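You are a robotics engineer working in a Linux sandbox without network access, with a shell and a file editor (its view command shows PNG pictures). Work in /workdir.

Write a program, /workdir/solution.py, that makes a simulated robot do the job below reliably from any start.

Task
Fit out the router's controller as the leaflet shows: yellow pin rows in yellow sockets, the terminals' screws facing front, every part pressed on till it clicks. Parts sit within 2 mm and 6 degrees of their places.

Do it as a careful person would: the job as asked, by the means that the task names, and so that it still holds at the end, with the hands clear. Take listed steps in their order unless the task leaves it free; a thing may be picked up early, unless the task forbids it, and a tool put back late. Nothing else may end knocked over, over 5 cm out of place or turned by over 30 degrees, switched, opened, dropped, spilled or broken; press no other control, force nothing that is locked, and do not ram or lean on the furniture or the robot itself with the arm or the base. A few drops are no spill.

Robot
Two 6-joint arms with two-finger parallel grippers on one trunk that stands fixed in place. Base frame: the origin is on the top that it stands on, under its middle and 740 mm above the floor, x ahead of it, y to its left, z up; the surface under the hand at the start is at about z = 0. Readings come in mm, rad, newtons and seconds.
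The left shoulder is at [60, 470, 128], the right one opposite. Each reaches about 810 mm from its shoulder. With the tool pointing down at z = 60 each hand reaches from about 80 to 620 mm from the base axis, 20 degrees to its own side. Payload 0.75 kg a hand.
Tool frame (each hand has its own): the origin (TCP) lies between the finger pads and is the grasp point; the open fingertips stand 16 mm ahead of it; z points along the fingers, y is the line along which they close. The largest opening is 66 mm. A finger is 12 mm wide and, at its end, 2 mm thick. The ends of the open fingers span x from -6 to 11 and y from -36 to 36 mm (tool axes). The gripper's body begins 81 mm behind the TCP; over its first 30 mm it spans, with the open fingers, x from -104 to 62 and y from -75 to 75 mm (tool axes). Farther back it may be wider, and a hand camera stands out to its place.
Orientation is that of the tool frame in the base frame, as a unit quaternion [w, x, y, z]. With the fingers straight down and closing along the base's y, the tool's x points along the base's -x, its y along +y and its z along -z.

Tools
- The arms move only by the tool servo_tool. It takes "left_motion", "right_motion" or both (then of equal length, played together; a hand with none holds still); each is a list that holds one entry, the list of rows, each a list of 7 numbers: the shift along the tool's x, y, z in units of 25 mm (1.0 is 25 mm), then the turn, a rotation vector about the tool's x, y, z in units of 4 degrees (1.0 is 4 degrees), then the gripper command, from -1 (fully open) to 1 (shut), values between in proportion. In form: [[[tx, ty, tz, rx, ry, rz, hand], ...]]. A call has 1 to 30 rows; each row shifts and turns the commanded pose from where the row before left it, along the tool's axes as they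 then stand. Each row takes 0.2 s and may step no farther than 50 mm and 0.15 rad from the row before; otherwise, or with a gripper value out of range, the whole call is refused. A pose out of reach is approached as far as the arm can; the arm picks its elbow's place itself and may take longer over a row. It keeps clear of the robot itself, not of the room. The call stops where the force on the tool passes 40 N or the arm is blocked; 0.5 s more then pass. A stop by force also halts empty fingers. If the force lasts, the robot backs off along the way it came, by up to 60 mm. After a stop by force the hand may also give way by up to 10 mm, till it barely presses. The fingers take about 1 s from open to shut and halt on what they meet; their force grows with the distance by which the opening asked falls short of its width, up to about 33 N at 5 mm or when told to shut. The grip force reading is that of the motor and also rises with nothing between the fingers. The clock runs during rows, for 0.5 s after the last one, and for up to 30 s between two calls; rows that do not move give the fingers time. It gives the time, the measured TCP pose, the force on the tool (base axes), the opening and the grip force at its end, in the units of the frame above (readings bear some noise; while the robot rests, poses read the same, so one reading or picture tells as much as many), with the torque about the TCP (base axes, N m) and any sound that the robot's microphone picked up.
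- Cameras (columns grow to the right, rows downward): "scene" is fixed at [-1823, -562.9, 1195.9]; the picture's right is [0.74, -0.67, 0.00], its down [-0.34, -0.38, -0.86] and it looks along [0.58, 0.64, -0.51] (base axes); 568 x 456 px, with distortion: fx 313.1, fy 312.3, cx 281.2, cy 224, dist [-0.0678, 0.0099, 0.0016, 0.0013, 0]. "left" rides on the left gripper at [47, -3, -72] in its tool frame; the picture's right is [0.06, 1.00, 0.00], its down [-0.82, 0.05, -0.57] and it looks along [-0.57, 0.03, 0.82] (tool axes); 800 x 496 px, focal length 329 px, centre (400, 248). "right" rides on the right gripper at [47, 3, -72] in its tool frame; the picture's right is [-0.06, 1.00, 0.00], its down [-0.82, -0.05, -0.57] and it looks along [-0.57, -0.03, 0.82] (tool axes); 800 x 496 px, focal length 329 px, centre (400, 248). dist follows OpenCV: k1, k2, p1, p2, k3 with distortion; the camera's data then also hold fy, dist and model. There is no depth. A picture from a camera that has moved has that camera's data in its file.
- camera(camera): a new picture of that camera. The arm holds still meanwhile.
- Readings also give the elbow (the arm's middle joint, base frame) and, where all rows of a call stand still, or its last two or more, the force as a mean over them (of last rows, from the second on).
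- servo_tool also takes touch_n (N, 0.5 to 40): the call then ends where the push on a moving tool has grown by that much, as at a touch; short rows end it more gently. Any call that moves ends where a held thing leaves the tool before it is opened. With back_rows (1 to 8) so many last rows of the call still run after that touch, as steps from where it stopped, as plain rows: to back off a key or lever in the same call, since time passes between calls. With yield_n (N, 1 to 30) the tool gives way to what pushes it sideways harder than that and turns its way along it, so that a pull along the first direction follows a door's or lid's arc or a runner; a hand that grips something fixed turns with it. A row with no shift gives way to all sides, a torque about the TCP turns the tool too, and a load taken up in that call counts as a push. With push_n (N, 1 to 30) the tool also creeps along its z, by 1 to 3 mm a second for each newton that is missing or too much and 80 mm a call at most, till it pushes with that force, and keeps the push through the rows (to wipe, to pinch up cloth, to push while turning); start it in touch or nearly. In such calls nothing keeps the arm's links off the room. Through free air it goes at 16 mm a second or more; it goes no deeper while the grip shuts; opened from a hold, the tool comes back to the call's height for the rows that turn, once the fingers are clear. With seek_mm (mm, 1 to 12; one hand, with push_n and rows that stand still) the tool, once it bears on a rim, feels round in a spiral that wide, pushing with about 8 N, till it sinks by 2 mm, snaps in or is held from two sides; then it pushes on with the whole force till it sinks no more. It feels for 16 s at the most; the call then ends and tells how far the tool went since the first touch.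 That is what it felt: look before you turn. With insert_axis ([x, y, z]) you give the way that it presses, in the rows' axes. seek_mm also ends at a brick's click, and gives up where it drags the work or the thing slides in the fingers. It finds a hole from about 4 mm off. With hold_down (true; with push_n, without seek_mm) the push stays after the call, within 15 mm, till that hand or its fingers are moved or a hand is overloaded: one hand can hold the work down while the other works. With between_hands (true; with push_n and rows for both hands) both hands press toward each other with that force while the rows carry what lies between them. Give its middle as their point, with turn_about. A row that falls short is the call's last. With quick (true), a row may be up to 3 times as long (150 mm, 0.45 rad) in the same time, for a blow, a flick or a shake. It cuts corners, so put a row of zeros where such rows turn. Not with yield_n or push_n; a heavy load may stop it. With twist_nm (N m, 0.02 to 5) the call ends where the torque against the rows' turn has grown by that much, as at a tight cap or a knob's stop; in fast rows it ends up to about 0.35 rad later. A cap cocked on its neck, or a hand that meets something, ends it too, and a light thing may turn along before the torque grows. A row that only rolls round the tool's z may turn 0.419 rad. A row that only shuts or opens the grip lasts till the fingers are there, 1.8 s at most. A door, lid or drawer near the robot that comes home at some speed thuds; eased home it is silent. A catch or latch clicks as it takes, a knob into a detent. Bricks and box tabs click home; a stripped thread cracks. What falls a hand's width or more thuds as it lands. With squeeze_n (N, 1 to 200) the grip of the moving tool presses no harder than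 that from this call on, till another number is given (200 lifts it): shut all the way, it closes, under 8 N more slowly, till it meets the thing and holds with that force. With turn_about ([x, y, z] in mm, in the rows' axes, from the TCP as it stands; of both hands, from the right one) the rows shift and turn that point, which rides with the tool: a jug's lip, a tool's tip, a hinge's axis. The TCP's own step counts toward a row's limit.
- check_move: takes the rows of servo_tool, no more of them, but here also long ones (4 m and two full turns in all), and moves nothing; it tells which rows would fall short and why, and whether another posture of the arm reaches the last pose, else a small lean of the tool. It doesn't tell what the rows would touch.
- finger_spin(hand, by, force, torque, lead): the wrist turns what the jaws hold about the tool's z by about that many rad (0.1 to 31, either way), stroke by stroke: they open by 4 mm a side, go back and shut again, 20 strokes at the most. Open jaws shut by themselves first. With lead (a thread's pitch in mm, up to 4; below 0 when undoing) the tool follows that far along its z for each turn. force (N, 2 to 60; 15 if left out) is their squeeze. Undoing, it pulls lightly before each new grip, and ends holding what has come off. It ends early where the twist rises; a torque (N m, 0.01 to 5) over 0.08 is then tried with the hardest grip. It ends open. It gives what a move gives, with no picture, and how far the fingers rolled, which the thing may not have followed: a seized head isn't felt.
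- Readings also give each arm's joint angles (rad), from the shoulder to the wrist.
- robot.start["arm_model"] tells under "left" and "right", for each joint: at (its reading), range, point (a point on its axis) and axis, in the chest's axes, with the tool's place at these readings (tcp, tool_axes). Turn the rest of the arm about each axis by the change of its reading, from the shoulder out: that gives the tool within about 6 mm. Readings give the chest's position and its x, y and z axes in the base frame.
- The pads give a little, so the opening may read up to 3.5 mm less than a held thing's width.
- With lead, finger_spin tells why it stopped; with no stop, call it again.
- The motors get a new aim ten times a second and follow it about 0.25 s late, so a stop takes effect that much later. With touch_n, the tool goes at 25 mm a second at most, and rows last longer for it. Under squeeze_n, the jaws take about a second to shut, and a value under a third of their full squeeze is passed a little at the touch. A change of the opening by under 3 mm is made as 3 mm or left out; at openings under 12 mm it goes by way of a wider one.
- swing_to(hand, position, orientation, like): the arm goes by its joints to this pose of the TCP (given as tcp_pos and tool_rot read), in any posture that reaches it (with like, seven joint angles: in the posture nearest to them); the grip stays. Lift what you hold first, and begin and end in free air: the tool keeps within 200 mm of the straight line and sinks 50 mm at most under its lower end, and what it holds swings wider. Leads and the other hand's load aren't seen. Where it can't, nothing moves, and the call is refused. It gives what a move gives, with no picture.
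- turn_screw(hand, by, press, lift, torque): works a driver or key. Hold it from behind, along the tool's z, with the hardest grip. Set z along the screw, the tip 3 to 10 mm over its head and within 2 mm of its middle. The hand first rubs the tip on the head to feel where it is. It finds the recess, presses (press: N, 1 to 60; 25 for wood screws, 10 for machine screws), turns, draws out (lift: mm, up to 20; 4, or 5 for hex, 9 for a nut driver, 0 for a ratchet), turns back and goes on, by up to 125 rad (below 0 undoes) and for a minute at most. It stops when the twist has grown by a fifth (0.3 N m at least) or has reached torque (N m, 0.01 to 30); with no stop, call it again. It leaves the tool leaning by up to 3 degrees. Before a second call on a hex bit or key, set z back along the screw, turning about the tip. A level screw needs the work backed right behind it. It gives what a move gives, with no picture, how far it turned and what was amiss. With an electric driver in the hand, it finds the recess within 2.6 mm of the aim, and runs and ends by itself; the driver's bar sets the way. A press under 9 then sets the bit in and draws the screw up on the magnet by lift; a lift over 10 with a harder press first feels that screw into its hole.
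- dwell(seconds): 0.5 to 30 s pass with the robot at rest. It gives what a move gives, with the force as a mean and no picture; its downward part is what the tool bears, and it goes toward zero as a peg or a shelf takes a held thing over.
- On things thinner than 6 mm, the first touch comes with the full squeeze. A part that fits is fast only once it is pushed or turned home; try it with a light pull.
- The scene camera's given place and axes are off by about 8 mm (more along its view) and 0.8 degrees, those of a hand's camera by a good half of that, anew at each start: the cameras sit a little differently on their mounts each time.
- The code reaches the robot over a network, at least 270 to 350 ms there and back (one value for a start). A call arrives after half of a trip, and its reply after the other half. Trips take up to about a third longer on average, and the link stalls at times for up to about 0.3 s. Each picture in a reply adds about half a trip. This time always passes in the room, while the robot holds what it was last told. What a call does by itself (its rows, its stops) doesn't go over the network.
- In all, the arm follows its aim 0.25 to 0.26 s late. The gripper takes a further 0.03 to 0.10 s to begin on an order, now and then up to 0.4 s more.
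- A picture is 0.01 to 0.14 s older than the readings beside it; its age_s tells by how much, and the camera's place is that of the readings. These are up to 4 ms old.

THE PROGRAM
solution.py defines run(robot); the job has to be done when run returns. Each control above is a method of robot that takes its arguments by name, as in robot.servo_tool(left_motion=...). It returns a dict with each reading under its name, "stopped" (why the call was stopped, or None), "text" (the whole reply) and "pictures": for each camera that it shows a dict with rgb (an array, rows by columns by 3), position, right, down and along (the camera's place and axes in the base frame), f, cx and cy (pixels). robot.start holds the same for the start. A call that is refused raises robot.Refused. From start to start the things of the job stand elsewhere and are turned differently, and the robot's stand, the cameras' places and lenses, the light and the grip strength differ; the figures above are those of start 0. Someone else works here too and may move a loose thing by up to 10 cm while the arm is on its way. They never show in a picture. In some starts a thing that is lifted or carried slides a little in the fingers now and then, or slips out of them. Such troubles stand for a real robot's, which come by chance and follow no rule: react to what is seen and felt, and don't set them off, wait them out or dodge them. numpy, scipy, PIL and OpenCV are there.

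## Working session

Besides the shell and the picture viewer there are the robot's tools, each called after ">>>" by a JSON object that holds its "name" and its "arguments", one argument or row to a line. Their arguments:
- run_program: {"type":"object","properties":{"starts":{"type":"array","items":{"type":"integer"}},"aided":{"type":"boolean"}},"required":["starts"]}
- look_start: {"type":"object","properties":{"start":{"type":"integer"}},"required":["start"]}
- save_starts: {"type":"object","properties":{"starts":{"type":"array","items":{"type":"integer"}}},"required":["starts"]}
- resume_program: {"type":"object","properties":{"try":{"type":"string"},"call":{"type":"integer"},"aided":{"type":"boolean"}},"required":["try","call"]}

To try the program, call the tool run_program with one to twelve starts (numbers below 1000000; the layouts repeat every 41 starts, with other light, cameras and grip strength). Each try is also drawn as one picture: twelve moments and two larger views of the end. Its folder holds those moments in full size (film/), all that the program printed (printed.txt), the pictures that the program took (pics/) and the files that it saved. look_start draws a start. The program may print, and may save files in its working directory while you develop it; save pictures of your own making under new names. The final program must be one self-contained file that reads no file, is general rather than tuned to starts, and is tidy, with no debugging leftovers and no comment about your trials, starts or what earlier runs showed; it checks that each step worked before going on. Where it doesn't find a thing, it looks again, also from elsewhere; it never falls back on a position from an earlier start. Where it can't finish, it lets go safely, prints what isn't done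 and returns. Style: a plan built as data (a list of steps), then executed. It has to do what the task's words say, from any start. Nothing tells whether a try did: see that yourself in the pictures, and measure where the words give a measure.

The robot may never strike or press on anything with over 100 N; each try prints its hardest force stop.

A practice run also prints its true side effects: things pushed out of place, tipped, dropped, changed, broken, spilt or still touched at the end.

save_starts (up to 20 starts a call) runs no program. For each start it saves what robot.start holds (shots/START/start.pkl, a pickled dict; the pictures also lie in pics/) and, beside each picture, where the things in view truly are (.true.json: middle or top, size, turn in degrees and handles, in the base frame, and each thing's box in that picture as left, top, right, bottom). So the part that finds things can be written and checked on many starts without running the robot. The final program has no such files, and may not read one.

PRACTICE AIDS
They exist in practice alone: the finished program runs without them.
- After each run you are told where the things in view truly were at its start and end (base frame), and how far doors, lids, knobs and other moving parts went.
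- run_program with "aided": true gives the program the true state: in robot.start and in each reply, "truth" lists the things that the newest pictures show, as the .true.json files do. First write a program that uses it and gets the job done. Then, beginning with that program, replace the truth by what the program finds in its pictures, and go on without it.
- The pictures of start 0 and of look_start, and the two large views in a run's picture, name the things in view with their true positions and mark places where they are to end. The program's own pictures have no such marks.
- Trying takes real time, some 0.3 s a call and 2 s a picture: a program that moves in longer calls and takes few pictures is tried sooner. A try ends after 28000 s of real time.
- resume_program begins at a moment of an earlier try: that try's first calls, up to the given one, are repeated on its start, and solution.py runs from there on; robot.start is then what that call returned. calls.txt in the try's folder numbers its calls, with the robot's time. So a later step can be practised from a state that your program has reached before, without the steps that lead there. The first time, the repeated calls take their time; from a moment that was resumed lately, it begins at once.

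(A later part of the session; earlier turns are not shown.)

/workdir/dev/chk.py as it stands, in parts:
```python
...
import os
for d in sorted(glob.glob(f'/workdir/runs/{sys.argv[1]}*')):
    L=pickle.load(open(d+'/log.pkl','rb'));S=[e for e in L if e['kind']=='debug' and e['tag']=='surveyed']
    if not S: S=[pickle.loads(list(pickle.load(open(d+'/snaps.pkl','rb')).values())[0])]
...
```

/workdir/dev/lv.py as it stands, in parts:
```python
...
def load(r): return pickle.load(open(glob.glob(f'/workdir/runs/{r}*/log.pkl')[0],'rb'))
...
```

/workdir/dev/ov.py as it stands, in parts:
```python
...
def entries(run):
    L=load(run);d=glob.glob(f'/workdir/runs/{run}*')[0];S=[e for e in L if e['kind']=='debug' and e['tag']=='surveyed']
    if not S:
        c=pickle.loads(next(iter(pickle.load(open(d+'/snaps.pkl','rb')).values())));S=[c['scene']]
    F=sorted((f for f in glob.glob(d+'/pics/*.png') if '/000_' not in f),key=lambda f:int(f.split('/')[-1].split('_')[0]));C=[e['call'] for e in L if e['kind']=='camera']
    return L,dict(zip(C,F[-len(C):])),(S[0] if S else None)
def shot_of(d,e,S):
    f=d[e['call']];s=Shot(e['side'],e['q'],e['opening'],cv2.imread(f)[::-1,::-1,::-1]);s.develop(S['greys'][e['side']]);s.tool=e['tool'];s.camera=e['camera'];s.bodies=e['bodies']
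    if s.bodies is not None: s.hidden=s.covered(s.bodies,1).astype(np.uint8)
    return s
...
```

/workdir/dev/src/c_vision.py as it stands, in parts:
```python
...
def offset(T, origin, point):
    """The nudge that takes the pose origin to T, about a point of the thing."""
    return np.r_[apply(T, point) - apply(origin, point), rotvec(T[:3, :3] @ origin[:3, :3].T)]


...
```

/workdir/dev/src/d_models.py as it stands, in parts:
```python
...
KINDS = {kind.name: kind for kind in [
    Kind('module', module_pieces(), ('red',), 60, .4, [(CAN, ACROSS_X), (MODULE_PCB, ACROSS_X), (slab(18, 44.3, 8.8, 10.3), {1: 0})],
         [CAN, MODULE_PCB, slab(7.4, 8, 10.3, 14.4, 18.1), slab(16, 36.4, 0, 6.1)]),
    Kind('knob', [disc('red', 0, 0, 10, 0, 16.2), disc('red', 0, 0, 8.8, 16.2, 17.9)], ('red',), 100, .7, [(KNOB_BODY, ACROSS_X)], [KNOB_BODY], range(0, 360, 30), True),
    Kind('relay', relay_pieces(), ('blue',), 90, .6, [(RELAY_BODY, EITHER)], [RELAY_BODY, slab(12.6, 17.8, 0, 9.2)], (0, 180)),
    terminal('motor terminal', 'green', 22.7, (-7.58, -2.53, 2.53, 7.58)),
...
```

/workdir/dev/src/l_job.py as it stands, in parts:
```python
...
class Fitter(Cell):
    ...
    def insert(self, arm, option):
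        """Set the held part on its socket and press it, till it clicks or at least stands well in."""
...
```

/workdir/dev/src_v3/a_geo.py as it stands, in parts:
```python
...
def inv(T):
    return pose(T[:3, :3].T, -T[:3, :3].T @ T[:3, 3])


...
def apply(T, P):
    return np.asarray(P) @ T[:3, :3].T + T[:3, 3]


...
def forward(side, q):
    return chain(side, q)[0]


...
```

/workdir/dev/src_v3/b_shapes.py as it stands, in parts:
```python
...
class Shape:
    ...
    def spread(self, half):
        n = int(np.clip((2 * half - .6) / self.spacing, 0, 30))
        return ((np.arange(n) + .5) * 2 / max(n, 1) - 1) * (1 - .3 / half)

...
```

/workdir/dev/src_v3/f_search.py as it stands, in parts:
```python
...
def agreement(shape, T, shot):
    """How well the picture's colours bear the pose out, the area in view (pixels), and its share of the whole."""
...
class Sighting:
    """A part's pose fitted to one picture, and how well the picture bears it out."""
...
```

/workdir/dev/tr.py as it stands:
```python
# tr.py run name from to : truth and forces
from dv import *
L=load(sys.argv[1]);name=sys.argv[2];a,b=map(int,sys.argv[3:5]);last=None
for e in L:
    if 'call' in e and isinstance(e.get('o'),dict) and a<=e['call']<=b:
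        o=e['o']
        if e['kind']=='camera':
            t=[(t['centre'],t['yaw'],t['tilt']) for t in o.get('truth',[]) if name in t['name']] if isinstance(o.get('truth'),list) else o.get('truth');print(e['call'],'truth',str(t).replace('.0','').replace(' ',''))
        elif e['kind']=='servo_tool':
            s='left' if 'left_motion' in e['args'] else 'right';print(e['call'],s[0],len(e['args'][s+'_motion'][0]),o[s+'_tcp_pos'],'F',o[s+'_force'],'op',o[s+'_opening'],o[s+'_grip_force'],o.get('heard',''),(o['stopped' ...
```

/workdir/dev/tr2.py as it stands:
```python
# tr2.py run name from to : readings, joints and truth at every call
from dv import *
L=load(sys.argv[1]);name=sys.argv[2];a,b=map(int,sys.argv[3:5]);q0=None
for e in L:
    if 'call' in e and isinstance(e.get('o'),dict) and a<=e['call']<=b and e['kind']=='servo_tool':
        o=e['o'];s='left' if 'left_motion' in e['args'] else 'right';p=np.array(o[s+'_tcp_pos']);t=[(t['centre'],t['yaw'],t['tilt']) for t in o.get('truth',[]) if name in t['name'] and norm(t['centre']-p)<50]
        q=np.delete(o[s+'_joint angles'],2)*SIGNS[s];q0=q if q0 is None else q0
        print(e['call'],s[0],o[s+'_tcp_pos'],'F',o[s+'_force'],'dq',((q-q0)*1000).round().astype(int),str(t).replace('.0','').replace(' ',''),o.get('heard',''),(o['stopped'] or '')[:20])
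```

View /tmp/v/o.png

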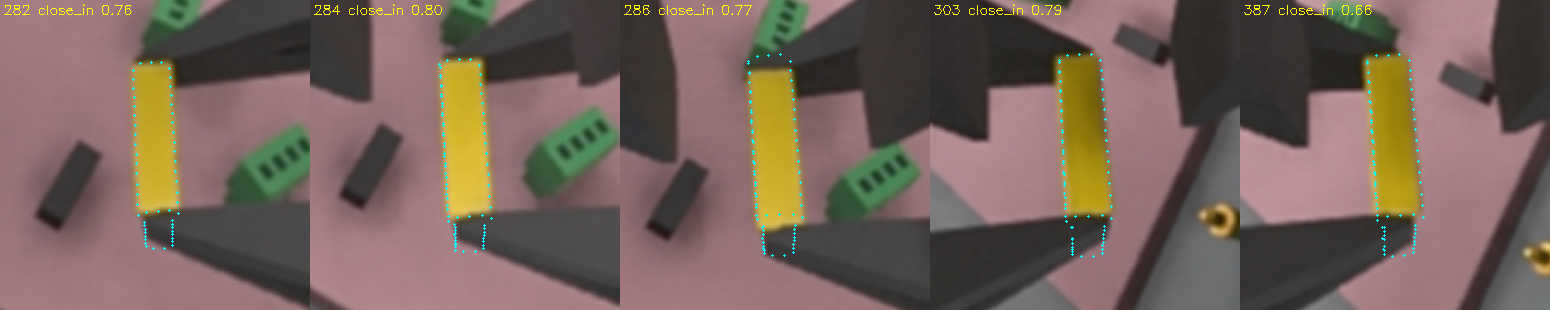

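```bash
cd /workdir/dev; python3 sm.py 022_start4 143 170; echo; python3 sm.py 022_start6 140 194; echo;  python3 sm.py 022_start7 81 120; echo; python3 sm.py 022_start8 34 56
```

```text
143 gripped opening 14.4 width 15.3 miss [0.56,0.37,0.84]
145 inspect driver t0.69 s0.88 px 1.3 gain 1.0 [0.2,-0,0.4,-0.1,0.8,-0]
145 PASS driver right cost 0.72 width 20.3 opening 34.3
149 inspect driver t0.44 s0.87 px 1.62 gain 1.0499999523162842 [-0,-0,0,-0,0,-0]
151 close_in driver t0.07 s1.00 [22.5,-0.1,1.2,2.5,-0.6,-1.7]
Backing off: the driver is not as expected.
153 inspect driver t0.00 s0.00 px 2.51 gain 0.0 [0,-0,0,-0,-0,-0]
While backing off,the driver is not in the hand as expected.
153 PASS driver right cost 0.72 width 20.3 opening 34.3
159 inspect driver t0.42 s0.88 px 2.43 gain 1.059999942779541 [0,-0,0,-0,-0,-0]
161 close_in driver t0.70 s1.00 [-1.2,-1.7,-5.8,-0.5,1.5,-0.1]
163 close_in driver t0.71 s1.00 [-0.1,0.5,0.3,0.1,0.1,0.1]
165 close_in driver t0.69 s1.00 [-0,0.1,-0,-0.1,0.4,-0]
167 gripped opening 19.6 width 20.3 miss [0.48,0.04,-0.46]

140 gripped opening 14.3 width 15.3 miss [-0.51,0.44,0.82]
142 inspect driver t0.84 s0.87 px 0.12 gain 1.0 [0.5,0,0.4,-0.2,-0.2,-0.1]
142 PASS driver right cost 3.81 width 20.3 opening 34.3
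146 inspect driver t0.73 s0.87 px 0.66 gain 1.0 [0,-0,0,-0,-0,0]
149 close_in driver t0.02 s1.00 [20.9,25.1,9.9,3.7,-6.4,2.2]
Backing off: the driver is not as expected.
151 inspect driver t0.76 s0.87 px 0.65 gain 1.0199999809265137 [0,-0,0,-0,-0,0]
151 PASS driver right cost 5.31 width 20.3 opening 34.3
155 inspect driver t0.74 s0.87 px 0.59 gain 1.0099999904632568 [0,0,0,-0,-0,0]
158 close_in driver t0.02 s1.00 [17.6,24.1,3.1,3.6,-7.6,2.3]
Backing off: the driver is not as expected.
160 inspect driver t0.75 s0.87 px 0.71 gain 1.0 [0,-0,0,-0,-0,0]
160 PASS driver right cost 5.63 width 14.2 opening 28.2
164 inspect driver t0.77 s0.87 px 0.59 gain 1.0099999904632568 [0,-0,0,0,-0,-0]
166 close_in driver t0.89 s1.00 [-0.7,-0.9,3.1,0.2,-4.4,0.5]
168 close_in driver t0.86 s1.00 [-0.4,-0.1,-0.9,-0,-0,-0.2]
170 close_in driver t0.78 s1.00 [-0.3,-0.2,-0.1,-0.1,0.1,0.2]
172 gripped opening 12.7 width 14.2 miss [0.68,-0.37,-0.27]
176 inspect driver t0.51 s0.68 px 0.48 gain 0.9900000095367432 [-0.4,-0.1,0.4,0.2,-0.1,0.4]
176 SEAT driver right cost 3.31 y 46.0 opening 27.7 tool [-0,-10.4,31,-110,-110.7,-30.2]
179 inspect driver t0.00 s0.69 px 4.02 gain -335.1099853515625 [-0.4,-0.9,1,-0.8,-1.3,-0.7]
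Backing off: the driver is not in the hand as expected.
181 inspect driver t0.00 s0.69 px 4.15 gain -650.0499877929688 [-0.4,-0.9,1,-0.8,-1.6,-0.8]
While backing off,the driver is not in the hand as expected.
181 PUT driver right place [180,30,0,0,0,31]
188 examine driver t0.63 s1.00 [-2.5,2.6,1.6,47.3,29,-0.6]
188 PICK driver left cost 0.94 at [177,33,13] tilt 55.44 width 20.3 opening 34.3 lean 25.45
190 close_in driver t0.09 s1.00 [-5.1,-0.1,-4.2,-0.3,-0.7,-0.6]
Backing off: the driver is not as expected.
192 examine driver t0.60 s1.00 [-0.1,0.2,-0.4,1.1,0.3,0.3]
194 examine driver t0.82 s1.00 [-0.7,-2.1,-2,-48.8,-28.3,0.5]
194 PICK driver left cost 0.3 at [177,31,10] tilt 0.0 width 11.1 opening 25.1 lean 0.0

81 gripped opening 14.4 width 15.3 miss [0.87,-0.14,0.59]
83 inspect driver t0.86 s0.89 px 0.11 gain 1.0 [0.1,-0,0.2,0.1,0.2,0]
83 PASS driver right cost 1.64 width 20.3 opening 34.3
85 inspect driver t0.64 s0.70 px 0.57 gain 0.9700000286102295 [0,-0,0,-0,-0,-0]
87 close_in driver t0.58 s1.00 [-0.6,0.8,-2.2,-1.7,-3.2,0.2]
89 close_in driver t0.36 s1.00 [-0.4,-0.1,-0.9,-0.2,0.1,0.2]
91 close_in driver t0.28 s1.00 [-0.3,-0.2,-0.8,-0.1,0.6,0]
Backing off: the driver is not as expected.
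94 inspect driver t0.00 s0.00 px 2.14 gain 0.0 [0,-0,0,0,0,-0]
While backing off,the driver is not in the hand as expected.
94 PASS driver right cost 1.69 width 20.3 opening 34.3
99 inspect driver t0.81 s0.89 px 1.27 gain 1.059999942779541 [0,-0,0,-0,-0,-0]
101 close_in driver t0.30 s1.00 [0.3,1.4,-3.9,-6.9,-1.9,3.3]
Backing off: the driver is not as expected.
103 inspect driver t0.47 s0.24 px 1.78 gain 1.0700000524520874 [0,-0,0,-0,-0,-0]
103 PASS driver right cost 2.13 width 11.1 opening 25.1
109 inspect driver t0.68 s0.89 px 2.43 gain 1.149999976158142 [0.3,0.1,0.2,0,1.8,-0.5]
111 close_in driver t0.81 s1.00 [-0.1,-0.9,-4.4,-0.4,3,-0.1]
113 close_in driver t0.81 s1.00 [-0.5,0.2,-0.1,0.1,0.1,0]
115 close_in driver t0.72 s1.00 [-0.6,0.1,0.4,-0,0.5,-0]
117 gripped opening 9.9 width 11.1 miss [-0.1,0.4,-0.5]

34 gripped opening 19.5 width 20.3 miss [0.02,0.27,0.29]
36 inspect driver t0.46 s0.92 px 0.09 gain 0.9900000095367432 [0.1,0,0.3,0.1,-0.3,-0.4]
36 PASS driver right cost 0.3 width 11.1 opening 25.1
39 inspect driver t0.54 s0.91 px 1.62 gain 1.1200000047683716 [-0,0,-0,-0,0,0.1]
42 close_in driver t0.85 s1.00 [0.3,0.7,-2.2,-0.4,-0.2,0]
44 close_in driver t0.79 s1.00 [0.2,-0.1,0.2,-0.2,0.3,-0.2]
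46 close_in driver t0.69 s1.00 [-0.4,-0.2,0,-0.4,0.5,-0.1]
51 gripped opening 14.3 width 11.1 miss [1.73,1.97,3.59]
Backing off: the grip on the driver is not right.
55 inspect driver t0.59 s0.91 px 1.72 gain 1.1200000047683716 [-0,0,-0,-0,0,0.1]
55 PASS driver right cost 0.3 width 11.1 opening 25.1
```

```bash
cd /workdir/dev; python3 - <<'EOF'
import subprocess,cv2,numpy as np
ims=[]
for run,calls in (('022_start4','151 153'),('022_start6','149 179'),('022_start7','91 101')):
    subprocess.run(f'python3 ov.py {run} 0.62 {calls}',shell=True);ims.append(cv2.imread('/tmp/v/o.png'))
cv2.imwrite('/tmp/v/o2.png',np.concatenate([i[:,:min(j.shape[1] for j in ims)] for i in ims],0))
EOF
python3 tr2.py 022_start8 driver 40 53 | cut -c1-170
```

```text
40 r [185.0, 54.7, 279.3] F [2.8, 14.0, 8.2] dq [0 0 0 0 0 0] []  
41 r [194.7, 74.6, 225.6] F [-0.3, -1.8, -2.9] dq [ -14   41  115    5 -162    5] []  
43 r [198.8, 81.7, 204.8] F [0.2, 3.7, 1.8] dq [ -23   66  145   12 -220    1] [([211,94,158],29,21)]  
45 r [202.3, 87.3, 186.2] F [-0.8, -9.8, -5.5] dq [ -27   99  148   12 -243   -4] [([211,94,159],29,21)]  
47 r [205.3, 94.2, 175.0] F [-1.1, -1.7, -1.9] dq [ -30  129  136    8 -264   -2] [([211,94,159],29,21)]  
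48 r [205.6, 91.9, 169.4] F [1.0, 4.3, 4.5] dq [ -30  134  143   10 -257    5] [([211,94,159],29,21)]  
49 r [205.0, 93.7, 173.8] F [0.4, 3.5, -2.9] dq [ -30  130  138   12 -262    3] [([211,94,159],29,21)]  
50 r [205.1, 91.8, 168.0] F [0.3, 1.3, 2.1] dq [ -30  134  145   10 -257    0] [([211,94,159],29,21)]  
51 r [206.4, 91.8, 168.2] F [-1.2, -6.1, -0.2] dq [ -30  136  145    7 -260    0] [([210,93,159],29,21)]  
52 r [206.4, 91.8, 168.3] F [-0.9, -2.1, -1.2] dq [ -30  136  145    5 -258    0] [([210,93,159],29,21)]  
53 r [201.3, 80.7, 206.7] F [-0.1, 2.1, 0.0] dq [ -25   85  101    5 -169    1] []  
```

View /tmp/v/o2.png

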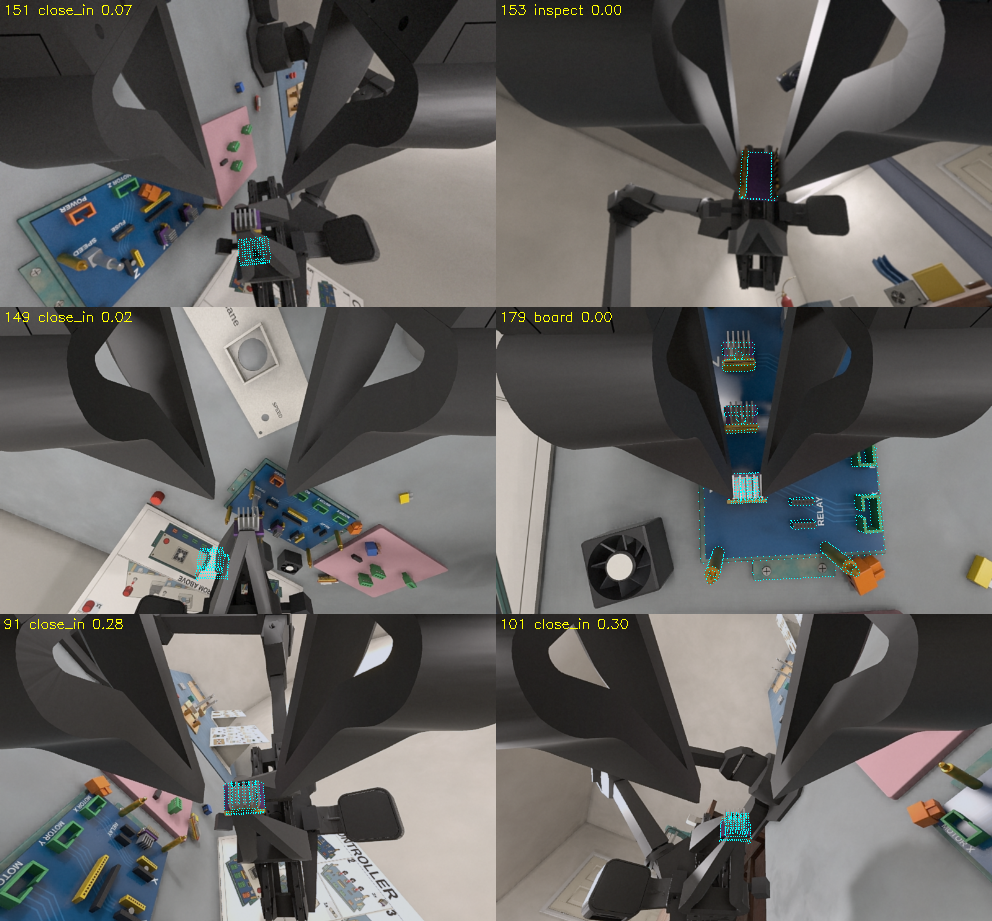

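```bash
cd /workdir/dev; cat src/f_search.py; sed -n '/^COLOURS/,$p' src/c_vision.py
```

```text
def sweep(shape, shot, centre, turns, span, cells, keep):
    """Try the shape's colours in each of the given turns around a point: the best few distinct poses."""
    eye = shot.camera[:3, 3]
    far, z = norm(centre - eye), unit(centre - eye)
    x = unit(np.cross(shot.camera[:3, 1], z))
    axes = np.array([x, np.cross(z, x), z])
    pitch = shape.radius / cells
    extra = int(span / pitch) + 1

    def rays(n):
        g = np.arange(-n, n + 1) * pitch / far
        return np.dstack([*np.meshgrid(g, g), np.ones((2 * n + 1, 2 * n + 1))]) @ axes

    at = shot.pixels(eye + far * cv2.resize(rays(cells + extra), None, fx=2, fy=2))
    index, materials = colour_index(sample(shot.image, at)), np.unique(shape.material[:-1])
    seen = in_frame(at, 0) * (1 - sample(shot.hidden, at, cv2.INTER_NEAREST)) * sample(shot.plain, at)
    maps = np.array([cv2.resize(MERIT[m][index] * seen, None, fx=.5, fy=.5, interpolation=cv2.INTER_AREA)
                     for m in materials])
    windows = np.lib.stride_tricks.sliding_window_view(maps, (2 * cells + 1,) * 2, axis=(1, 2))
    windows = windows.transpose(1, 2, 0, 3, 4).reshape((2 * extra + 1) ** 2, -1)
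    lines = rays(cells).reshape(-1, 3)
    labels = np.array([shape.material[shape.cast(shape.middle - far * z @ R, lines @ R)[1]] for R in turns])
    scores = (labels[:, None] == materials[:, None]).reshape(len(turns), -1).astype(np.float32) @ windows.T
    found = []
    for i in np.argsort(-scores.max(1)):
        if len(found) < keep and all(np.trace(turns[i].T @ T[:3, :3]) < 2.9 for T in found):
            down, across = np.array(divmod(scores[i].argmax(), 2 * extra + 1)) - extra
            found.append(pose(turns[i], centre + (across * axes[0] + down * axes[1]) * pitch - turns[i] @ shape.middle))
    return found


def painted(shape, T, shot, pixels):
    """The material that the shape shows at these pixels, -1 beside it."""
    view = inv(T) @ shot.camera
    return shape.material[shape.cast(view[:3, 3], sight_lines(pixels) @ view[:3, :3].T)[1]]


def patch(shape, T, shot):
    """Pixels around the shape, the colour of each (-1 where it is out of sight) and the area that each stands for."""
    at = np.clip(shot.pixels(apply(T, shape.points)), -400, 1200)
    low, high = at.min(0).astype(int), at.max(0).astype(int) + 2
    stride = 1 + int((high - low).max() / 110)
    pixels = np.mgrid[low[0]:high[0]:stride, low[1]:high[1]:stride].reshape(2, -1).T
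    u, v = np.clip(pixels, 0, [WIDTH - 1, HEIGHT - 1]).T
    return pixels, np.where(in_frame(pixels, 0) & (shot.hidden[v, u] == 0), shot.index[v, u], -1), stride ** 2


def agreement(shape, T, shot):
    """How well the picture's colours bear the pose out, the area in view (pixels), and its share of the whole."""
    pixels, colours, area = patch(shape, T, shot)
    material = painted(shape, T, shot, pixels)
    on = (material >= 0) & (colours >= 0)
    weights = area * shot.plain[pixels[on, 1], pixels[on, 0]]
    return MERIT[material[on], colours[on]] @ weights, weights.sum(), on.sum() / max((material >= 0).sum(), 1)


def resting_turns(sides, yaw_step):
    """Orientations with a face (sides 1), an edge (2) or a corner (3) downward."""
    turns = []
    for down in np.array(list(np.ndindex(3, 3, 3))) - 1.:
        if np.abs(down).sum() in sides:
            across = unit(np.cross(down, [.3, .5, .81]))
            lying = np.array([across, np.cross(across, unit(down)), -unit(down)])
            turns += [rz(a) @ lying for a in range(0, 360, yaw_step)]
    return np.array(turns)


FLAT, LEANING = resting_turns((1,), 10), resting_turns((2, 3), 15)
STANDING = np.array([rz(a) for a in range(0, 360, 5)])
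NEARBY = np.array([rot(np.radians(7) * (np.array(d) - 2)) for d in np.ndindex(5, 5, 5)])


def lean(T):
    """The smallest turn that would lay one of the thing's faces level."""
    axis = T[:3, np.abs(T[2, :3]).argmax()]
    swing = np.cross(axis * np.sign(axis[2]), UP)
    return unit(swing) * np.arcsin(min(norm(swing), 1))


class Sighting:
    """A part's pose fitted to one picture, and how well the picture bears it out."""

    def __init__(self, kind, shot, T, covariance, start=None, others=NOTHING, reach=14):
        shape = kind.shape
        self.distance = norm(apply(T, shape.middle) - shot.camera[:3, 3])
        first = int(np.clip(shape.radius * FOCAL / self.distance / 11, 4, reach))
        self.T, self.covariance, edges = shot.fit(shape, T, covariance, (*range(first, 2, -2), 3, 2, 2, 2), others, start)
        merit, area, self.share = agreement(shape, self.T, shot)
        self.score = merit * (1 + .8 * edges)
        self.trust = edges * np.clip(merit / (area + 20) / kind.vivid, 0, 1) * min(.4 + .75 * self.share, 1)
```

```bash
cd /workdir/dev; grep -n "COLOURS\b" src/*.py | head -4; sed -n 1,163p src/c_vision.py; python3 ov.py 022_start6 c260 149 179 166; cp /tmp/v/o.png /tmp/v/o2.png
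```

```text
src/b_shapes.py:6:COLOURS = {
src/b_shapes.py:25:MATERIAL = {name: i for i, name in enumerate(COLOURS)}
src/b_shapes.py:34:    for hues, sats, vals in COLOURS.values():
src/b_shapes.py:46:PLAIN = [MATERIAL[m] for m in COLOURS if m not in ('metal', 'pins', 'screw', 'hole')]


# ---------------------------------------------------------------- pictures (turned upright, fingers at the top)

FOCAL, CENTRE, WIDTH, HEIGHT = 329.2, np.array([399.5, 247.5]), 800, 496


def project(points):
    return points[..., :2] / np.maximum(points[..., 2:], 1e-3) * FOCAL + CENTRE


def sight_lines(pixels):
    return np.concatenate([(pixels - CENTRE) / FOCAL, np.ones(pixels.shape[:-1] + (1,))], -1)


def in_frame(pixels, border=6):
    return (np.abs(pixels - CENTRE) < CENTRE - border).all(-1)


def sample(image, pixels, how=cv2.INTER_LINEAR):
    grid = pixels.astype(np.float32)
    return cv2.remap(image, grid[..., 0], grid[..., 1], how, borderMode=cv2.BORDER_REPLICATE)


def camera_pose(picture):
    axes = np.array([-np.asarray(picture['right']), -np.asarray(picture['down']), picture['along']]).T
    return pose(square_up(axes), picture['position'])


def table_grey(images):
    """The table's colour as this camera shows it."""
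    pixels = np.concatenate([image[300::4, ::4].reshape(-1, 3) for image in images]).astype(np.float32)
    plain = pixels[(pixels.min(1) > 70) & (pixels.max(1) < 185) & (np.ptp(pixels, axis=1) < .2 * pixels.max(1))]
    return np.median(plain, 0)


def spread(mm, deg):
    """Covariance of a pose from its standard deviations along and about the axes."""
    return np.diag(np.r_[np.ones(3) * mm, np.radians(np.ones(3) * deg)] ** 2)


def nudge(T, x, about):
    """T shifted by x[:3] and turned by x[3:] about a point, all in the outer frame."""
    R = rot(x[3:])
    return pose(R, about + x[:3] - R @ about) @ T


def offset(T, origin, point):
    """The nudge that takes the pose origin to T, about a point of the thing."""
    return np.r_[apply(T, point) - apply(origin, point), rotvec(T[:3, :3] @ origin[:3, :3].T)]


def visible_edges(shape, T, camera, blockers, clear=1.8):
    """The shape's edge points that a camera can see, with the materials on their two sides."""
    V = inv(camera) @ T
    back = inv(V)
    eye = back[:3, 3]
    P, tangent, owner = shape.outline(eye)
    C = apply(V, P)
    at = project(C)
    run = project(apply(V, P + .1 * tangent)) - at
    ok = (C[:, 2] > 20) & in_frame(at) & (norm(run) * C[:, 2] / FOCAL > .025)
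    ok[ok] = shape.cast(eye, sight_lines(at[ok]) @ back[:3, :3].T)[0] > C[ok, 2] - .4
    ok[ok] = ~blockers.hide(camera[:3, 3], apply(T, P[ok]))
    P, at, owner, normal = P[ok], at[ok], owner[ok], unit(run[ok])[:, ::-1] * [-1, 1]
    probes = at + np.array([-clear, -.3, .3, clear])[:, None, None] * normal
    depth, piece, face = (a.reshape(4, -1) for a in shape.cast(eye, sight_lines(probes.reshape(-1, 2)) @ back[:3, :3].T))
    depth, material = np.minimum(depth, 1e5), shape.material[piece]
    same = (material[1:] == material[:-1]) & ((piece[1:3] < 0).any(0) | (
        (face[1:] == face[:-1]) & (np.abs(np.diff(depth, axis=0)) < [[8], [1.5], [8]])))
    ok = same[0] & ~same[1] & same[2] & (piece[1:3] == owner).any(0) & (material[1:3] != MATERIAL['pins']).all(0)
    return P[ok], at[ok], normal[ok], material[1:3, ok], owner[ok]


def find_edges(image, at, normal, sides, reach):
    """Look along each normal for the step between the two materials: where it is, and how sure that is."""
    offsets = np.arange(-reach - 2, reach + 2.01, .5)
    line = at[:, None] + offsets[:, None] * normal[:, None]
    along = (normal[:, ::-1] * [1, -1])[:, None]
    profile = sum(sample(image, line + k * along, cv2.INTER_CUBIC) for k in (-1, 0, 1)) / 3
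    slope = norm(profile[:, 2:] - profile[:, :-2])
    a, b, c = slope[:, 1:-3], slope[:, 2:-2], slope[:, 3:-1]
    index = colour_index(profile)
    belief = 1
    for own, other, colours in ((sides[0], sides[1], index[:, :-6]), (sides[1], sides[0], index[:, 6:])):
        belief = belief * np.where(own[:, None] >= 0, .1 + .9 * SUITS[own[:, None], colours],
                                   1 - .6 * SUITS[other[:, None], colours])
    score = ((b > a) & (b >= c)) * np.sqrt(np.minimum(b, 30)) * belief * np.exp(-(offsets[3:-3] / reach) ** 2)
    best = np.arange(len(at)), score.argmax(1)
    a, b, c = a[best], b[best], c[best]
    found = offsets[3:-3][best[1]] + np.clip(.25 * (a - c) / np.minimum(a - 2 * b + c, -1e-6), -.5, .5)
    return at + found[:, None] * normal, np.clip((b - 3) / 9, 0, 1) * belief[best] ** .4 * (score[best] > 0)


def edge_gradient(points, normal, camera):
    """How far each edge point moves along its normal in the picture as it moves in space."""
    C = apply(inv(camera), points)
    return np.c_[normal, -(normal * C[:, :2]).sum(1) / C[:, 2]] * (FOCAL / C[:, 2:]) @ camera[:3, :3].T


def fit(shape, T, covariance, image, camera, blockers, plain, reaches, start=None):
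    """Lay the shape's edges on the picture's, given a prior pose: new pose, covariance and share of edges met.

    Its outline counts by the weights in plain, which are low where something of the same colour lies behind it.
    """
    prior, stiffness, quality = T, np.linalg.inv(covariance), 0.
    T = T if start is None else start
    H, view = stiffness, inv(camera)
    for reach in reaches:
        P, at, normal, sides, _ = visible_edges(shape, T, camera, blockers)
        if len(P) < 12:
            return prior, covariance, 0.
        target, sure = find_edges(image, at, normal, sides, reach)
        worth = np.where((sides < 0).any(0), plain[at[:, 1].astype(int), at[:, 0].astype(int)], 1)
        for _ in range(3):
            W, middle = apply(T, P), apply(T, shape.middle)
            miss = ((target - project(apply(view, W))) * normal).sum(1)
            g = edge_gradient(W, normal, camera)
            J = np.c_[g, np.cross(W - middle, g)]
            weight = worth * sure / (1 + (miss / (.25 * reach)) ** 2) * 3 / reach
            H = stiffness + J.T @ (J * weight[:, None])
            T = nudge(T, np.linalg.solve(H, J.T @ (weight * miss) - stiffness @ offset(T, prior, shape.middle)), middle)
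        quality = float(worth @ (np.minimum(2 * sure, 1) * (np.abs(miss) < .8)) / (worth.sum() + 5))
    return T, np.linalg.inv(H), quality


def fit_fingers(image, mount, opening):
    """Where the camera sits on the hand, from the outline of the fingers: pose, covariance and share of edges met."""
    grey = image.mean(2)
    dark = cv2.morphologyEx((grey < 72).astype(np.uint8), cv2.MORPH_OPEN, np.ones((3, 3), np.uint8))
    _, labels, stats, _ = cv2.connectedComponentsWithStats(dark)
    rows, columns = np.nonzero((stats[labels, cv2.CC_STAT_AREA] > 8000) & (dark > 0))
    corners = finger_corners(opening, back=-15.)
    tips, lines = corners[:, 7], []
    for tip in tips:
        side = np.sign(project(apply(inv(mount), tip))[0] - CENTRE[0])
        own = (columns - CENTRE[0]) * side > 0
        if not own.any():
            return mount, spread(6, .5), 0.
        i = np.argmax(np.where(own, rows - .35 * side * columns, -1e9))
        lines.append(unit(mount[:3, :3] @ sight_lines(np.array([columns[i], rows[i]], float))))
    across = [EYE - np.outer(d, d) for d in lines]
    prior, stiffness = mount, np.linalg.inv(spread(8, .5))
    mount = pose(mount, np.linalg.solve(sum(across), sum(A @ tip for A, tip in zip(across, tips))))
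    share = np.linspace(.12, .88, 16)[:, None]
    edges = [(c[i], c[j], c.mean(0)) for c in corners for i, j in ((4, 0), (4, 6), (7, 3))]
    P = np.concatenate([a + share * (b - a) for a, b, _ in edges])
    ahead, inside = (np.repeat(x, len(share), 0) for x in ([b - a for a, b, _ in edges], [m for _, _, m in edges]))
    sides = np.tile([[MATERIAL['black']], [-1]], len(P))
    for reach in (10, 7, 4, 3, 2, 2):
        at, view = project(apply(inv(mount), P)), inv(mount)
        normal = unit(project(apply(view, P + .01 * ahead)) - at)[:, ::-1] * [-1, 1]
        normal *= np.sign((normal * (at - project(apply(view, inside)))).sum(1))[:, None]
        target, sure = find_edges(image, at, normal, sides, reach)
        for _ in range(3):
            miss = ((target - project(apply(inv(mount), P))) * normal).sum(1)
            g = -edge_gradient(P, normal, mount)
            J = np.c_[g, np.cross(P - mount[:3, 3], g)]
            weight = sure / (1 + (miss / (.25 * reach)) ** 2)
            H = stiffness + J.T @ (J * weight[:, None])
            x = np.linalg.solve(H, J.T @ (weight * miss) - stiffness @ offset(mount, prior, np.zeros(3)))
            mount = nudge(mount, x, mount[:3, 3])
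    return mount, np.linalg.inv(H), float(np.mean((sure > .3) & (np.abs(miss) < 1)))
```

```bash
cd /workdir/dev; sed -n 4,52p src/b_shapes.py; python3 - <<'EOF'
from ov import *
ims=[]
for run,call,uv in (('022_start6',149,(400,345)),('022_start6',179,(405,290)),('022_start4',151,(398,352)),('022_start7',91,(397,295))):
    L,d,S=entries(run);e=[e for e in L if e['kind']=='debug' and e['call']==call and 'camera' in e][-1];s=shot_of(d,e,S)
    c=s.image[uv[1]-40:uv[1]+40,uv[0]-45:uv[0]+45];ims.append(cv2.resize(np.clip(c,0,255).astype(np.uint8)[...,::-1],None,fx=4,fy=4,interpolation=cv2.INTER_CUBIC))
    k=KINDS['driver'];see=Sighting(k,s,e['before'],spread(6,3));print(run,call,agreement(k.shape,see.T,s),see.trust,offset(see.T,e['before'],k.shape.middle).round(2), c[30:50,35:55].reshape(-1,3).mean(0))
cv2.imwrite('/tmp/v/o.png',np.concatenate(ims,1))
EOF
```

```text
# material: hue range (degrees; None for greys), saturation range, brightness range (the table is 128)
COLOURS = {
    'table': (None, (0, .04), (64, 200)),
    'mat': ((346, 356), (.2, .35), (70, 255)),
    'board': ((203, 216), (.45, 1), (25, 170)),
    'teal': ((150, 195), (.15, .6), (35, 170)),
    'blue': ((220, 230), (.42, .8), (50, 255)),
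    'green': ((105, 140), (.3, .75), (25, 220)),
    'yellow': ((40, 55), (.52, 1), (55, 255)),
    'gold': ((25, 48), (.4, 1), (50, 255)),
    'orange': ((14, 26), (.6, 1), (50, 255)),
    'red': ((359, 368), (.36, .9), (40, 255)),
    'purple': ((268, 290), (.26, .7), (30, 200)),
    'cream': ((22, 45), (.085, .17), (75, 255)),
    'black': (None, (0, .3), (0, 60)),
    'metal': (None, (0, .22), (55, 255)),
    'pins': ((25, 48), (.35, 1), (45, 255)),
    'screw': (None, (0, .3), (25, 255)),
    'hole': (None, (0, 1), (0, 125)),
}
MATERIAL = {name: i for i, name in enumerate(COLOURS)}


def colour_table():
    """How well each colour (64 levels a channel) suits each material, from 0 to 1."""
    levels = np.arange(64, dtype=np.float32) * 4 + 2
    rgb = np.stack(np.meshgrid(levels, levels, levels, indexing='ij'), -1).reshape(1, -1, 3)
    hue, sat, val = cv2.cvtColor(rgb, cv2.COLOR_RGB2HSV)[0].T
    table = []
    for hues, sats, vals in COLOURS.values():
        miss = (np.maximum(np.maximum(sats[0] - sat, sat - sats[1]), 0) / (.015 + .1 * sat + 2.5 / val)) ** 2
        miss += (np.maximum(np.maximum(vals[0] - val, val - vals[1]), 0) / (6 + .08 * val)) ** 2
        if hues:
            off = np.abs((hue - np.mean(hues) + 180) % 360 - 180) - (hues[1] - hues[0]) / 2
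            miss += (np.maximum(off, 0) / (1.5 + 120 / (sat * val + 12))) ** 2
        table.append(np.exp(-miss / 2))
    return np.array(table, np.float32)


SUITS = colour_table()
GROUND = SUITS[[MATERIAL[m] for m in ('table', 'mat', 'board')]].max(0)
PLAIN = [MATERIAL[m] for m in COLOURS if m not in ('metal', 'pins', 'screw', 'hole')]
LIKELIEST = np.where(SUITS[PLAIN].max(0) > .6, np.array(PLAIN)[SUITS[PLAIN].argmax(0)], -1)
MERIT = SUITS - .9 * GROUND - .1
MERIT[MATERIAL['pins']] = .3 + .6 * SUITS[MATERIAL['pins']] - .55 * GROUND


def colour_index(image):
022_start6 149 (np.float32(-10.750212), np.float32(2269.0), np.float64(1.0)) 0.0 [ 1.63  0.23 -2.85  0.    0.01 -0.01] [97.27 95.37 92.43]
022_start6 179 (np.float32(-531.62756), np.float32(2030.0), np.float64(0.684654300168634)) 0.0 [-0.19  0.19 -1.1  -0.02 -0.01  0.01] [144.4  141.85 141.01]
022_start4 151 (np.float32(76.44384), np.float32(1845.0), np.float64(1.0)) 0.06770764 [ 0.43 -1.41 -0.16  0.02 -0.02  0.03] [69.69 68.21 68.24]
022_start7 91 (np.float32(428.07068), np.float32(3392.0), np.float64(1.0)) 0.28963274 [-0.97 -0.25  0.77 -0.02  0.01 -0.03] [80.6  78.33 76.89]
```

View /tmp/v/o.png

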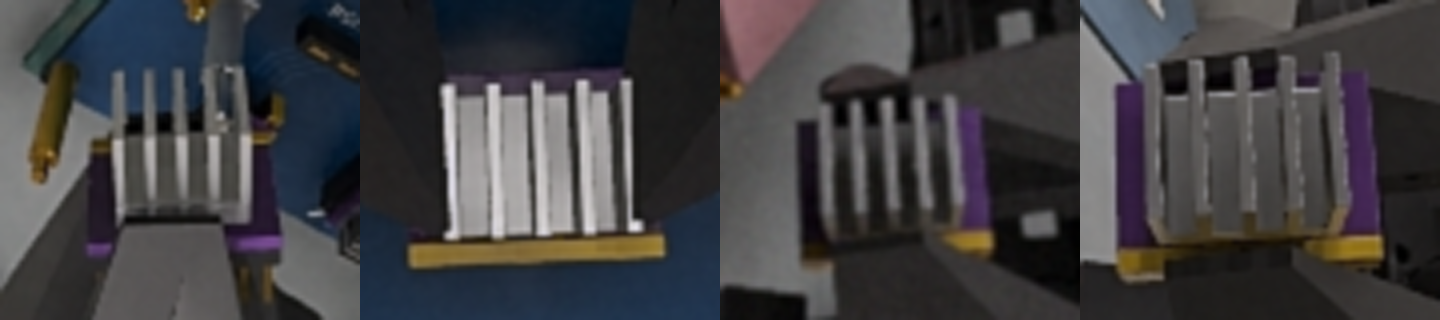

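```bash
cd /workdir/dev; cat > t70.py <<'EOF'
from dv import *
import collections,sys
cnt=collections.Counter()
for d in sorted(glob.glob(f'/workdir/runs/{sys.argv[1]}*')):
    L=pickle.load(open(d+'/log.pkl','rb'));D=[e for e in L if e['kind']=='debug']
    for i,e in enumerate(D):
        if e['tag']=='gripped':
            j=i-1;seq=[]
            while D[j]['tag']=='follow': seq.insert(0,D[j]);j-=1
            cnt[len(seq)]+=1
            if len(seq)>2:
                txt=''
                for f in seq:
                    A,B=forward(f['arm'],f['q']),forward(f['arm'],f['q']+f['miss']);txt+=f" {apply(inv(B),A[:3,3]).round(1).tolist()} s{f['sense'][:3].astype(int).tolist()} m{(f['miss'][:3]*1e3).round().astype(int).tolist()}"
                print(d[-7:],e['call'],txt.replace(', ',','),'band',(seq[-1]['band'][1:3]*1e3).round(1))
print(cnt)
EOF
python3 t70.py 022; cat t68.py | head -30
```

```text
_start1 126  [0.7,-1.8,-1.3] s[1,1,1] m[2,3,-1] [-2.3,-0.1,-0.3] s[1,1,-1] m[1,-4,9] [0.6,-0.4,0.2] s[1,-1,1] m[0,1,-2] band [7.  5.8]
_start1 356  [0.5,-0.4,-1.1] s[1,1,1] m[1,2,0] [-0.1,-0.1,1.5] s[1,1,0] m[1,-4,1] [-0.1,0.5,0.8] s[1,-1,1] m[-1,-2,0] band [9.6 4.4]
_start1 448  [-0.7,-0.4,1.1] s[0,1,1] m[1,-2,-1] [0.0,-0.2,-1.1] s[1,-1,-1] m[1,2,0] [-0.0,-0.1,-1.5] s[1,1,0] m[0,3,0] [0.1,-0.1,-1.3] s[0,1,0] m[0,2,1] band [6.8 5.9]
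_start1 508  [-0.2,-0.5,-1.3] s[-1,1,1] m[-3,3,-1] [-0.1,-0.6,-1.2] s[-1,1,-1] m[-1,2,0] [0.0,-0.6,-1.2] s[-1,1,0] m[-1,2,1] [-0.0,-0.6,-1.1] s[-1,1,1] m[-2,2,0] band [7.8 5.3]
_start2 207  [0.5,-0.5,1.1] s[-1,1,-1] m[-1,-5,6] [0.8,-0.2,-2.1] s[-1,-1,1] m[0,6,-4] [0.6,-0.8,0.4] s[0,1,-1] m[0,-2,3] band [10.5  3.7]
_start2 635  [-0.2,-0.8,1.0] s[1,1,1] m[1,-2,-1] [-0.4,1.5,-2.5] s[1,-1,-1] m[0,7,-1] [0.3,0.4,0.5] s[0,1,-1] m[1,-1,-1] band [8.9 5. ]
_start4 291  [0.3,0.1,1.1] s[-1,1,1] m[1,-3,2] [0.7,-0.1,1.1] s[1,-1,1] m[1,-1,-1] [-0.7,-1.3,-2.9] s[1,-1,-1] m[-1,1,8] [0.4,1.9,3.6] s[-1,1,1] m[-1,-1,-10] band [8.9 8.3]
_start6 366  [-0.2,0.1,-1.3] s[1,1,1] m[0,1,4] [0.0,0.0,-1.3] s[0,1,1] m[0,2,2] [-0.1,0.0,-1.3] s[0,1,1] m[0,2,2] [0.0,0.0,-1.3] s[0,1,1] m[0,2,2] band [8.6 7.8]
_start6 505  [-0.7,1.6,0.1] s[-1,1,1] m[-1,0,-1] [0.1,-1.5,-0.5] s[-1,0,-1] m[0,0,3] [0.4,-0.3,-0.0] s[0,0,1] m[1,0,0] band [10.6  4. ]
_start7 280  [-0.3,0.2,-1.2] s[1,1,1] m[1,1,3] [-0.3,0.1,-1.2] s[1,1,1] m[1,2,1] [-0.2,-0.0,-1.3] s[1,1,1] m[2,3,0] [-0.1,0.0,-1.2] s[1,1,0] m[1,2,1] band [10.1  5.1]
_start7 447  [-0.4,-1.1,-3.1] s[-1,1,1] m[0,0,11] [0.7,1.8,2.0] s[0,0,1] m[-1,0,-8] [-1.3,-0.7,-1.0] s[-1,0,-1] m[-1,0,3] [1.2,1.7,0.6] s[-1,0,1] m[-1,1,-3] band [6.6 6.8]
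_start8 51  [-1.4,-1.5,-2.1] s[-1,1,-1] m[-1,2,4] [1.7,1.1,2.4] s[-1,1,1] m[1,-3,-2] [-0.9,-0.6,-1.2] s[1,-1,-1] m[0,1,2] [1.8,2.0,3.6] s[0,1,1] m[0,-4,-5] band [7.7 7.2]
_start8 147  [0.1,-0.3,1.5] s[1,1,1] m[0,-3,0] [-0.6,0.4,-1.7] s[0,-1,0] m[0,3,0] [0.1,0.2,1.2] s[0,1,0] m[1,-3,1] [-0.6,0.3,0.2] s[1,-1,1] m[0,0,0] band [9.2 6.5]
_start8 286  [-1.2,-0.3,-3.3] s[1,-1,1] m[2,-4,19] [-1.9,1.3,-4.1] s[1,-1,1] m[1,-3,20] [-1.7,0.9,-3.8] s[1,-1,1] m[0,1,11] [-1.1,-1.0,1.3] s[0,1,1] m[0,-10,14] band [8.4 3.6]
_start8 447  [-0.5,-1.5,-4.1] s[-1,1,1] m[0,2,11] [0.2,-0.3,1.3] s[0,1,1] m[1,-2,0] [-0.1,-0.1,0.7] s[1,-1,0] m[1,-1,1] band [5.  3.7]
Counter({1: 100, 2: 16, 4: 9, 3: 6})
# refit logged sightings: trust and movement by kind and tag -> pickle
from ov import *
R=[]
for dd in sorted(glob.glob('/workdir/runs/018*')):
    run=dd.split('/')[-1];L,d,S=entries(run)
    for e in [e for e in L if e['kind']=='debug' and e['tag'] in('close_in','examine')]+[e for e in L if e['kind']=='debug' and e['tag']=='inspect'][::3]:
        s=shot_of(d,e,S);k=KINDS[e['name']];x=Sighting(k,s,e['T'],spread(1,2));o=offset(x.T,e['T'],k.shape.middle);R.append((e['name'],e['tag'],x.trust,norm(o[:3]),np.degrees(norm(o[3:]))))
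for n in KINDS:
    row=n[:6]
    for t in('examine','close_in','inspect'):
        v=np.array([r[2:] for r in R if r[:2]==(n,t)]);row+=f' | {t[:3]} min {v[:,0].min():.2f} mean {v[:,0].mean():.2f} mv {v[:,1].mean():.2f} {v[:,2].mean():.1f}'
    print(row)
```

```bash
cd /workdir/dev; python3 sm.py 022_start2 301 342; python3 tr.py 022_start2 fuse 309 332 | cut -c1-120 | grep -v "truth \[\]"; python3 sm.py 022_start6 304 347
```

```text
301 close_in fuse t0.90 s1.00 [0.6,0.1,0,0.1,0.6,0.3]
303 gripped opening 4.1 width 4.7 miss [-0.12,-0.65,-0.99]
307 inspect fuse t0.39 s0.79 px 0.89 gain 0.9900000095367432 [-0.5,0.4,-0.1,0,0.3,0.6]
307 SEAT fuse right cost 0.0 y -41.0 opening 19.1 tool [0.4,2.1,29.4,-127.8,126.5,0.3]
310 inspect fuse t0.54 s0.79 px 31.69 gain 1.1299999952316284 [-4.1,0,-0.1,0.4,-38.5,-0.2]
311 witness fuse t0.35 s0.72 [-0.1,2.1,-3.9,-5.1,-0.3,0.3]
311 gauge [0.41,12.63,28.73] worst 13.85 tilt 8.02
313 inspect fuse t0.52 s0.80 px 3.0 gain 1.4700000286102295 [-0,-0.4,-0.9,-0.5,1.1,0.1]
314 witness fuse t0.00 s0.00 [0,0,0,0,0,0]
314 gauge [-0.09,-1.79,15.01] worst 1.8 tilt 0.36
317 inspect fuse t0.57 s0.79 px 0.31 gain 1.0 [-0,-0,-0,-0,0,-0]
318 witness fuse t0.00 s0.00 [0,0,0,0,0,0]
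318 gauge [0.2,0.04,5.15] worst 0.21 tilt 0.03
319 pressed force 9 clicks 0 z 45.31
320 pressed force 16 clicks 0 z 44.78
321 pressed force 23 clicks 0 z 41.02
322 pressed force 29 clicks 0 z 36.27
324 inspect fuse t0.49 s0.79 px 4.8 gain 1.440000057220459 [2,-0.3,-2.3,-0.3,-1.5,-0.2]
325 witness fuse t0.00 s0.00 [0,0,0,0,0,0]
325 gauge [-0.15,2.72,-2.09] worst 2.75 tilt 1.0
Backing off: the fuse has slid in the fingers.
329 inspect fuse t0.48 s0.79 px 0.91 gain 1.0099999904632568 [0,-0,0,-0,-0,0]
329 SEAT fuse right cost 2.5 y -41.0 opening 19.2 tool [0.3,-9.7,27.7,-107.9,-108.2,-32.1]
335 inspect fuse t0.57 s0.79 px 2.4 gain 1.159999966621399 [0.2,0.2,-1.3,-0,-2.1,0.1]
336 witness fuse t0.15 s0.45 [-0,-0.1,0.4,0.2,-0,-0.1]
336 gauge [-0.06,1.37,31.47] worst 1.38 tilt 0.39
338 inspect fuse t0.53 s0.79 px 11.56 gain 1.1699999570846558 [3.5,0.1,-2.4,0.5,-6.1,-0.7]
339 witness fuse t0.16 s0.39 [-0.1,0,-0.7,-1,0.3,-0.1]
339 gauge [0.4,-0.92,17.45] worst 1.04 tilt 1.62
Backing off: the fuse has slid in the fingers.
342 inspect fuse t0.53 s0.79 px 1.05 gain 1.0399999618530273 [0,-0,-0,0,-0,-0]
342 PUT fuse right place [209.9,66.3,14.8,41.7,0.2,0.6]
309 l 19 [174.8, -5.0, 198.0] F [-0.5, 0.8, -2.4] op 66.0 0.0  
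310 truth [([263,-136,48],-89,8)]
311 truth [([263,-136,48],-89,8)]
312 r 12 [257.0, -124.9, 52.0] F [0.2, 2.2, 1.4] op 4.1 33.2  
313 truth [([262,-146,36],-90,26)]
314 truth [([262,-145,36],-90,25)]
315 r 7 [256.5, -124.1, 47.3] F [0.3, 3.8, 0.7] op 4.1 33.4  
316 r 8 [256.8, -123.8, 42.5] F [-1.0, -1.9, 4.3] op 4.1 33.0  
317 truth [([262,-144,26],-90,24)]
318 truth [([262,-144,26],-90,24)]
319 r 7 [256.7, -122.6, 41.4] F [-0.1, 1.4, 9.4] op 4.2 32.3  
320 r 7 [256.7, -122.5, 40.9] F [0.6, 5.1, 22.1] op 4.2 32.4  
321 r 7 [256.7, -122.2, 37.2] F [1.8, 5.3, 25.3] op 4.2 33.4  
322 r 7 [256.5, -121.6, 32.5] F [1.2, 4.9, 30.5] op 4.3 32.6  
323 r 7 [256.6, -121.7, 32.9] F [-0.5, -0.9, 0.0] op 4.2 33.4  
324 truth [([262,-143,26],-90,29)]
325 truth [([262,-143,26],-90,29)]
326 l 10 [168.2, 6.0, 237.3] F [0.8, -8.0, 4.8] op 66.0 0.1  
327 r 1 [256.4, -121.4, 33.0] F [0.1, 0.2, -0.8] op 4.2 32.8  
328 r 9 [256.4, -121.4, 57.1] F [2.8, 5.3, -0.7] op 4.2 32.9  
329 truth [([262,-143,50],-90,29)]
330 l 12 [229.5, 220.0, 270.1] F [1.1, -1.9, 2.4] op 66.0 0.1  
331 l 11 [280.9, 384.4, 267.6] F [0.5, 0.9, 0.4] op 66.0 0.0  
332 r 17 [230.6, -220.0, 270.4] F [1.3, 2.3, 1.7] op 4.2 32.8  
304 close_in fuse t0.67 s1.00 [0,-0.5,-0.4,0.1,1.2,0]
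306 gripped opening 4.1 width 4.7 miss [-0.76,0.15,-0.08]
310 inspect fuse t0.41 s0.76 px 6.48 gain 1.0099999904632568 [0.1,0.3,-0,0.6,-0.2,-0.1]
310 SEAT fuse right cost 0.01 y -41.0 opening 19.1 tool [-0.5,-3.5,28.5,127.1,126.9,0.7]
314 inspect fuse t0.55 s0.76 px 16.45 gain 1.2100000381469727 [-1.6,0.1,-0.6,0.1,-19.5,-0.1]
315 witness fuse t0.13 s0.64 [0.1,-0.7,-1.4,-0.3,0.1,-0.1]
315 gauge [-2.09,-4.61,28.48] worst 5.43 tilt 4.82
317 inspect fuse t0.51 s0.76 px 0.55 gain 1.0099999904632568 [-0,0,-0,0,0,0]
318 witness fuse t0.31 s0.70 [-0.2,-0.3,-3.4,-1.2,0.2,0.1]
318 gauge [-0.24,0.1,11.05] worst 0.3 tilt 0.26
321 inspect fuse t0.42 s0.76 px 3.35 gain 1.1100000143051147 [0,0,0,0,0,0]
322 witness fuse t0.54 s0.74 [-0.3,-0,-1.4,-1.6,0.1,0.5]
322 gauge [1.06,-0,5.32] worst 1.09 tilt 0.3
325 inspect fuse t0.44 s0.78 px 1.63 gain 1.0499999523162842 [0,0,0,0,-0,0]
326 witness fuse t0.65 s0.79 [0.1,-0,-0.3,6.7,-0,0.4]
326 gauge [0.69,1.25,5.22] worst 1.51 tilt 1.75
329 inspect fuse t0.13 s0.79 px 2.41 gain 1.100000023841858 [-0,-0,-0,-0,0,0]
Backing off: the fuse is not in the hand as expected.
332 inspect fuse t0.36 s0.78 px 2.56 gain 1.149999976158142 [0.1,0.1,-0.4,-0,2.8,0.9]
332 SEAT fuse right cost 0.35 y -41.0 opening 19.2 tool [-0.5,-4.9,31.6,-121,-121,-14.9]
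336 inspect fuse t0.54 s0.78 px 0.62 gain 1.090000033378601 [-0,0,-0,-0,0,0]
337 witness fuse t0.66 s0.72 [-0.1,-0.5,-0.6,3.3,0.2,0.3]
337 gauge [-2.04,0.46,27.79] worst 2.12 tilt 0.85
339 inspect fuse t0.27 s0.78 px 1.92 gain 1.1799999475479126 [0,0,0,-0,-0,0]
340 witness fuse t0.73 s0.71 [-0,-0.2,-0.2,0.5,0.3,0.4]
340 gauge [-1.11,-0.09,12.82] worst 1.17 tilt 0.13
343 inspect fuse t0.56 s0.79 px 25.32 gain 1.25 [-2,0,-1.1,0.1,-37.2,0.2]
344 witness fuse t0.19 s0.72 [0.2,-0,-1.6,6.2,-0.1,0.3]
344 gauge [-0.15,-7.76,8.91] worst 9.24 tilt 8.74
Backing off: the fuse has slid in the fingers.
347 inspect fuse t0.63 s0.79 px 1.3 gain 0.9599999785423279 [0,0,0,0,-0,0]
347 PUT fuse right place [173.1,30.3,5.3,37.7,34.6,84.5]
```

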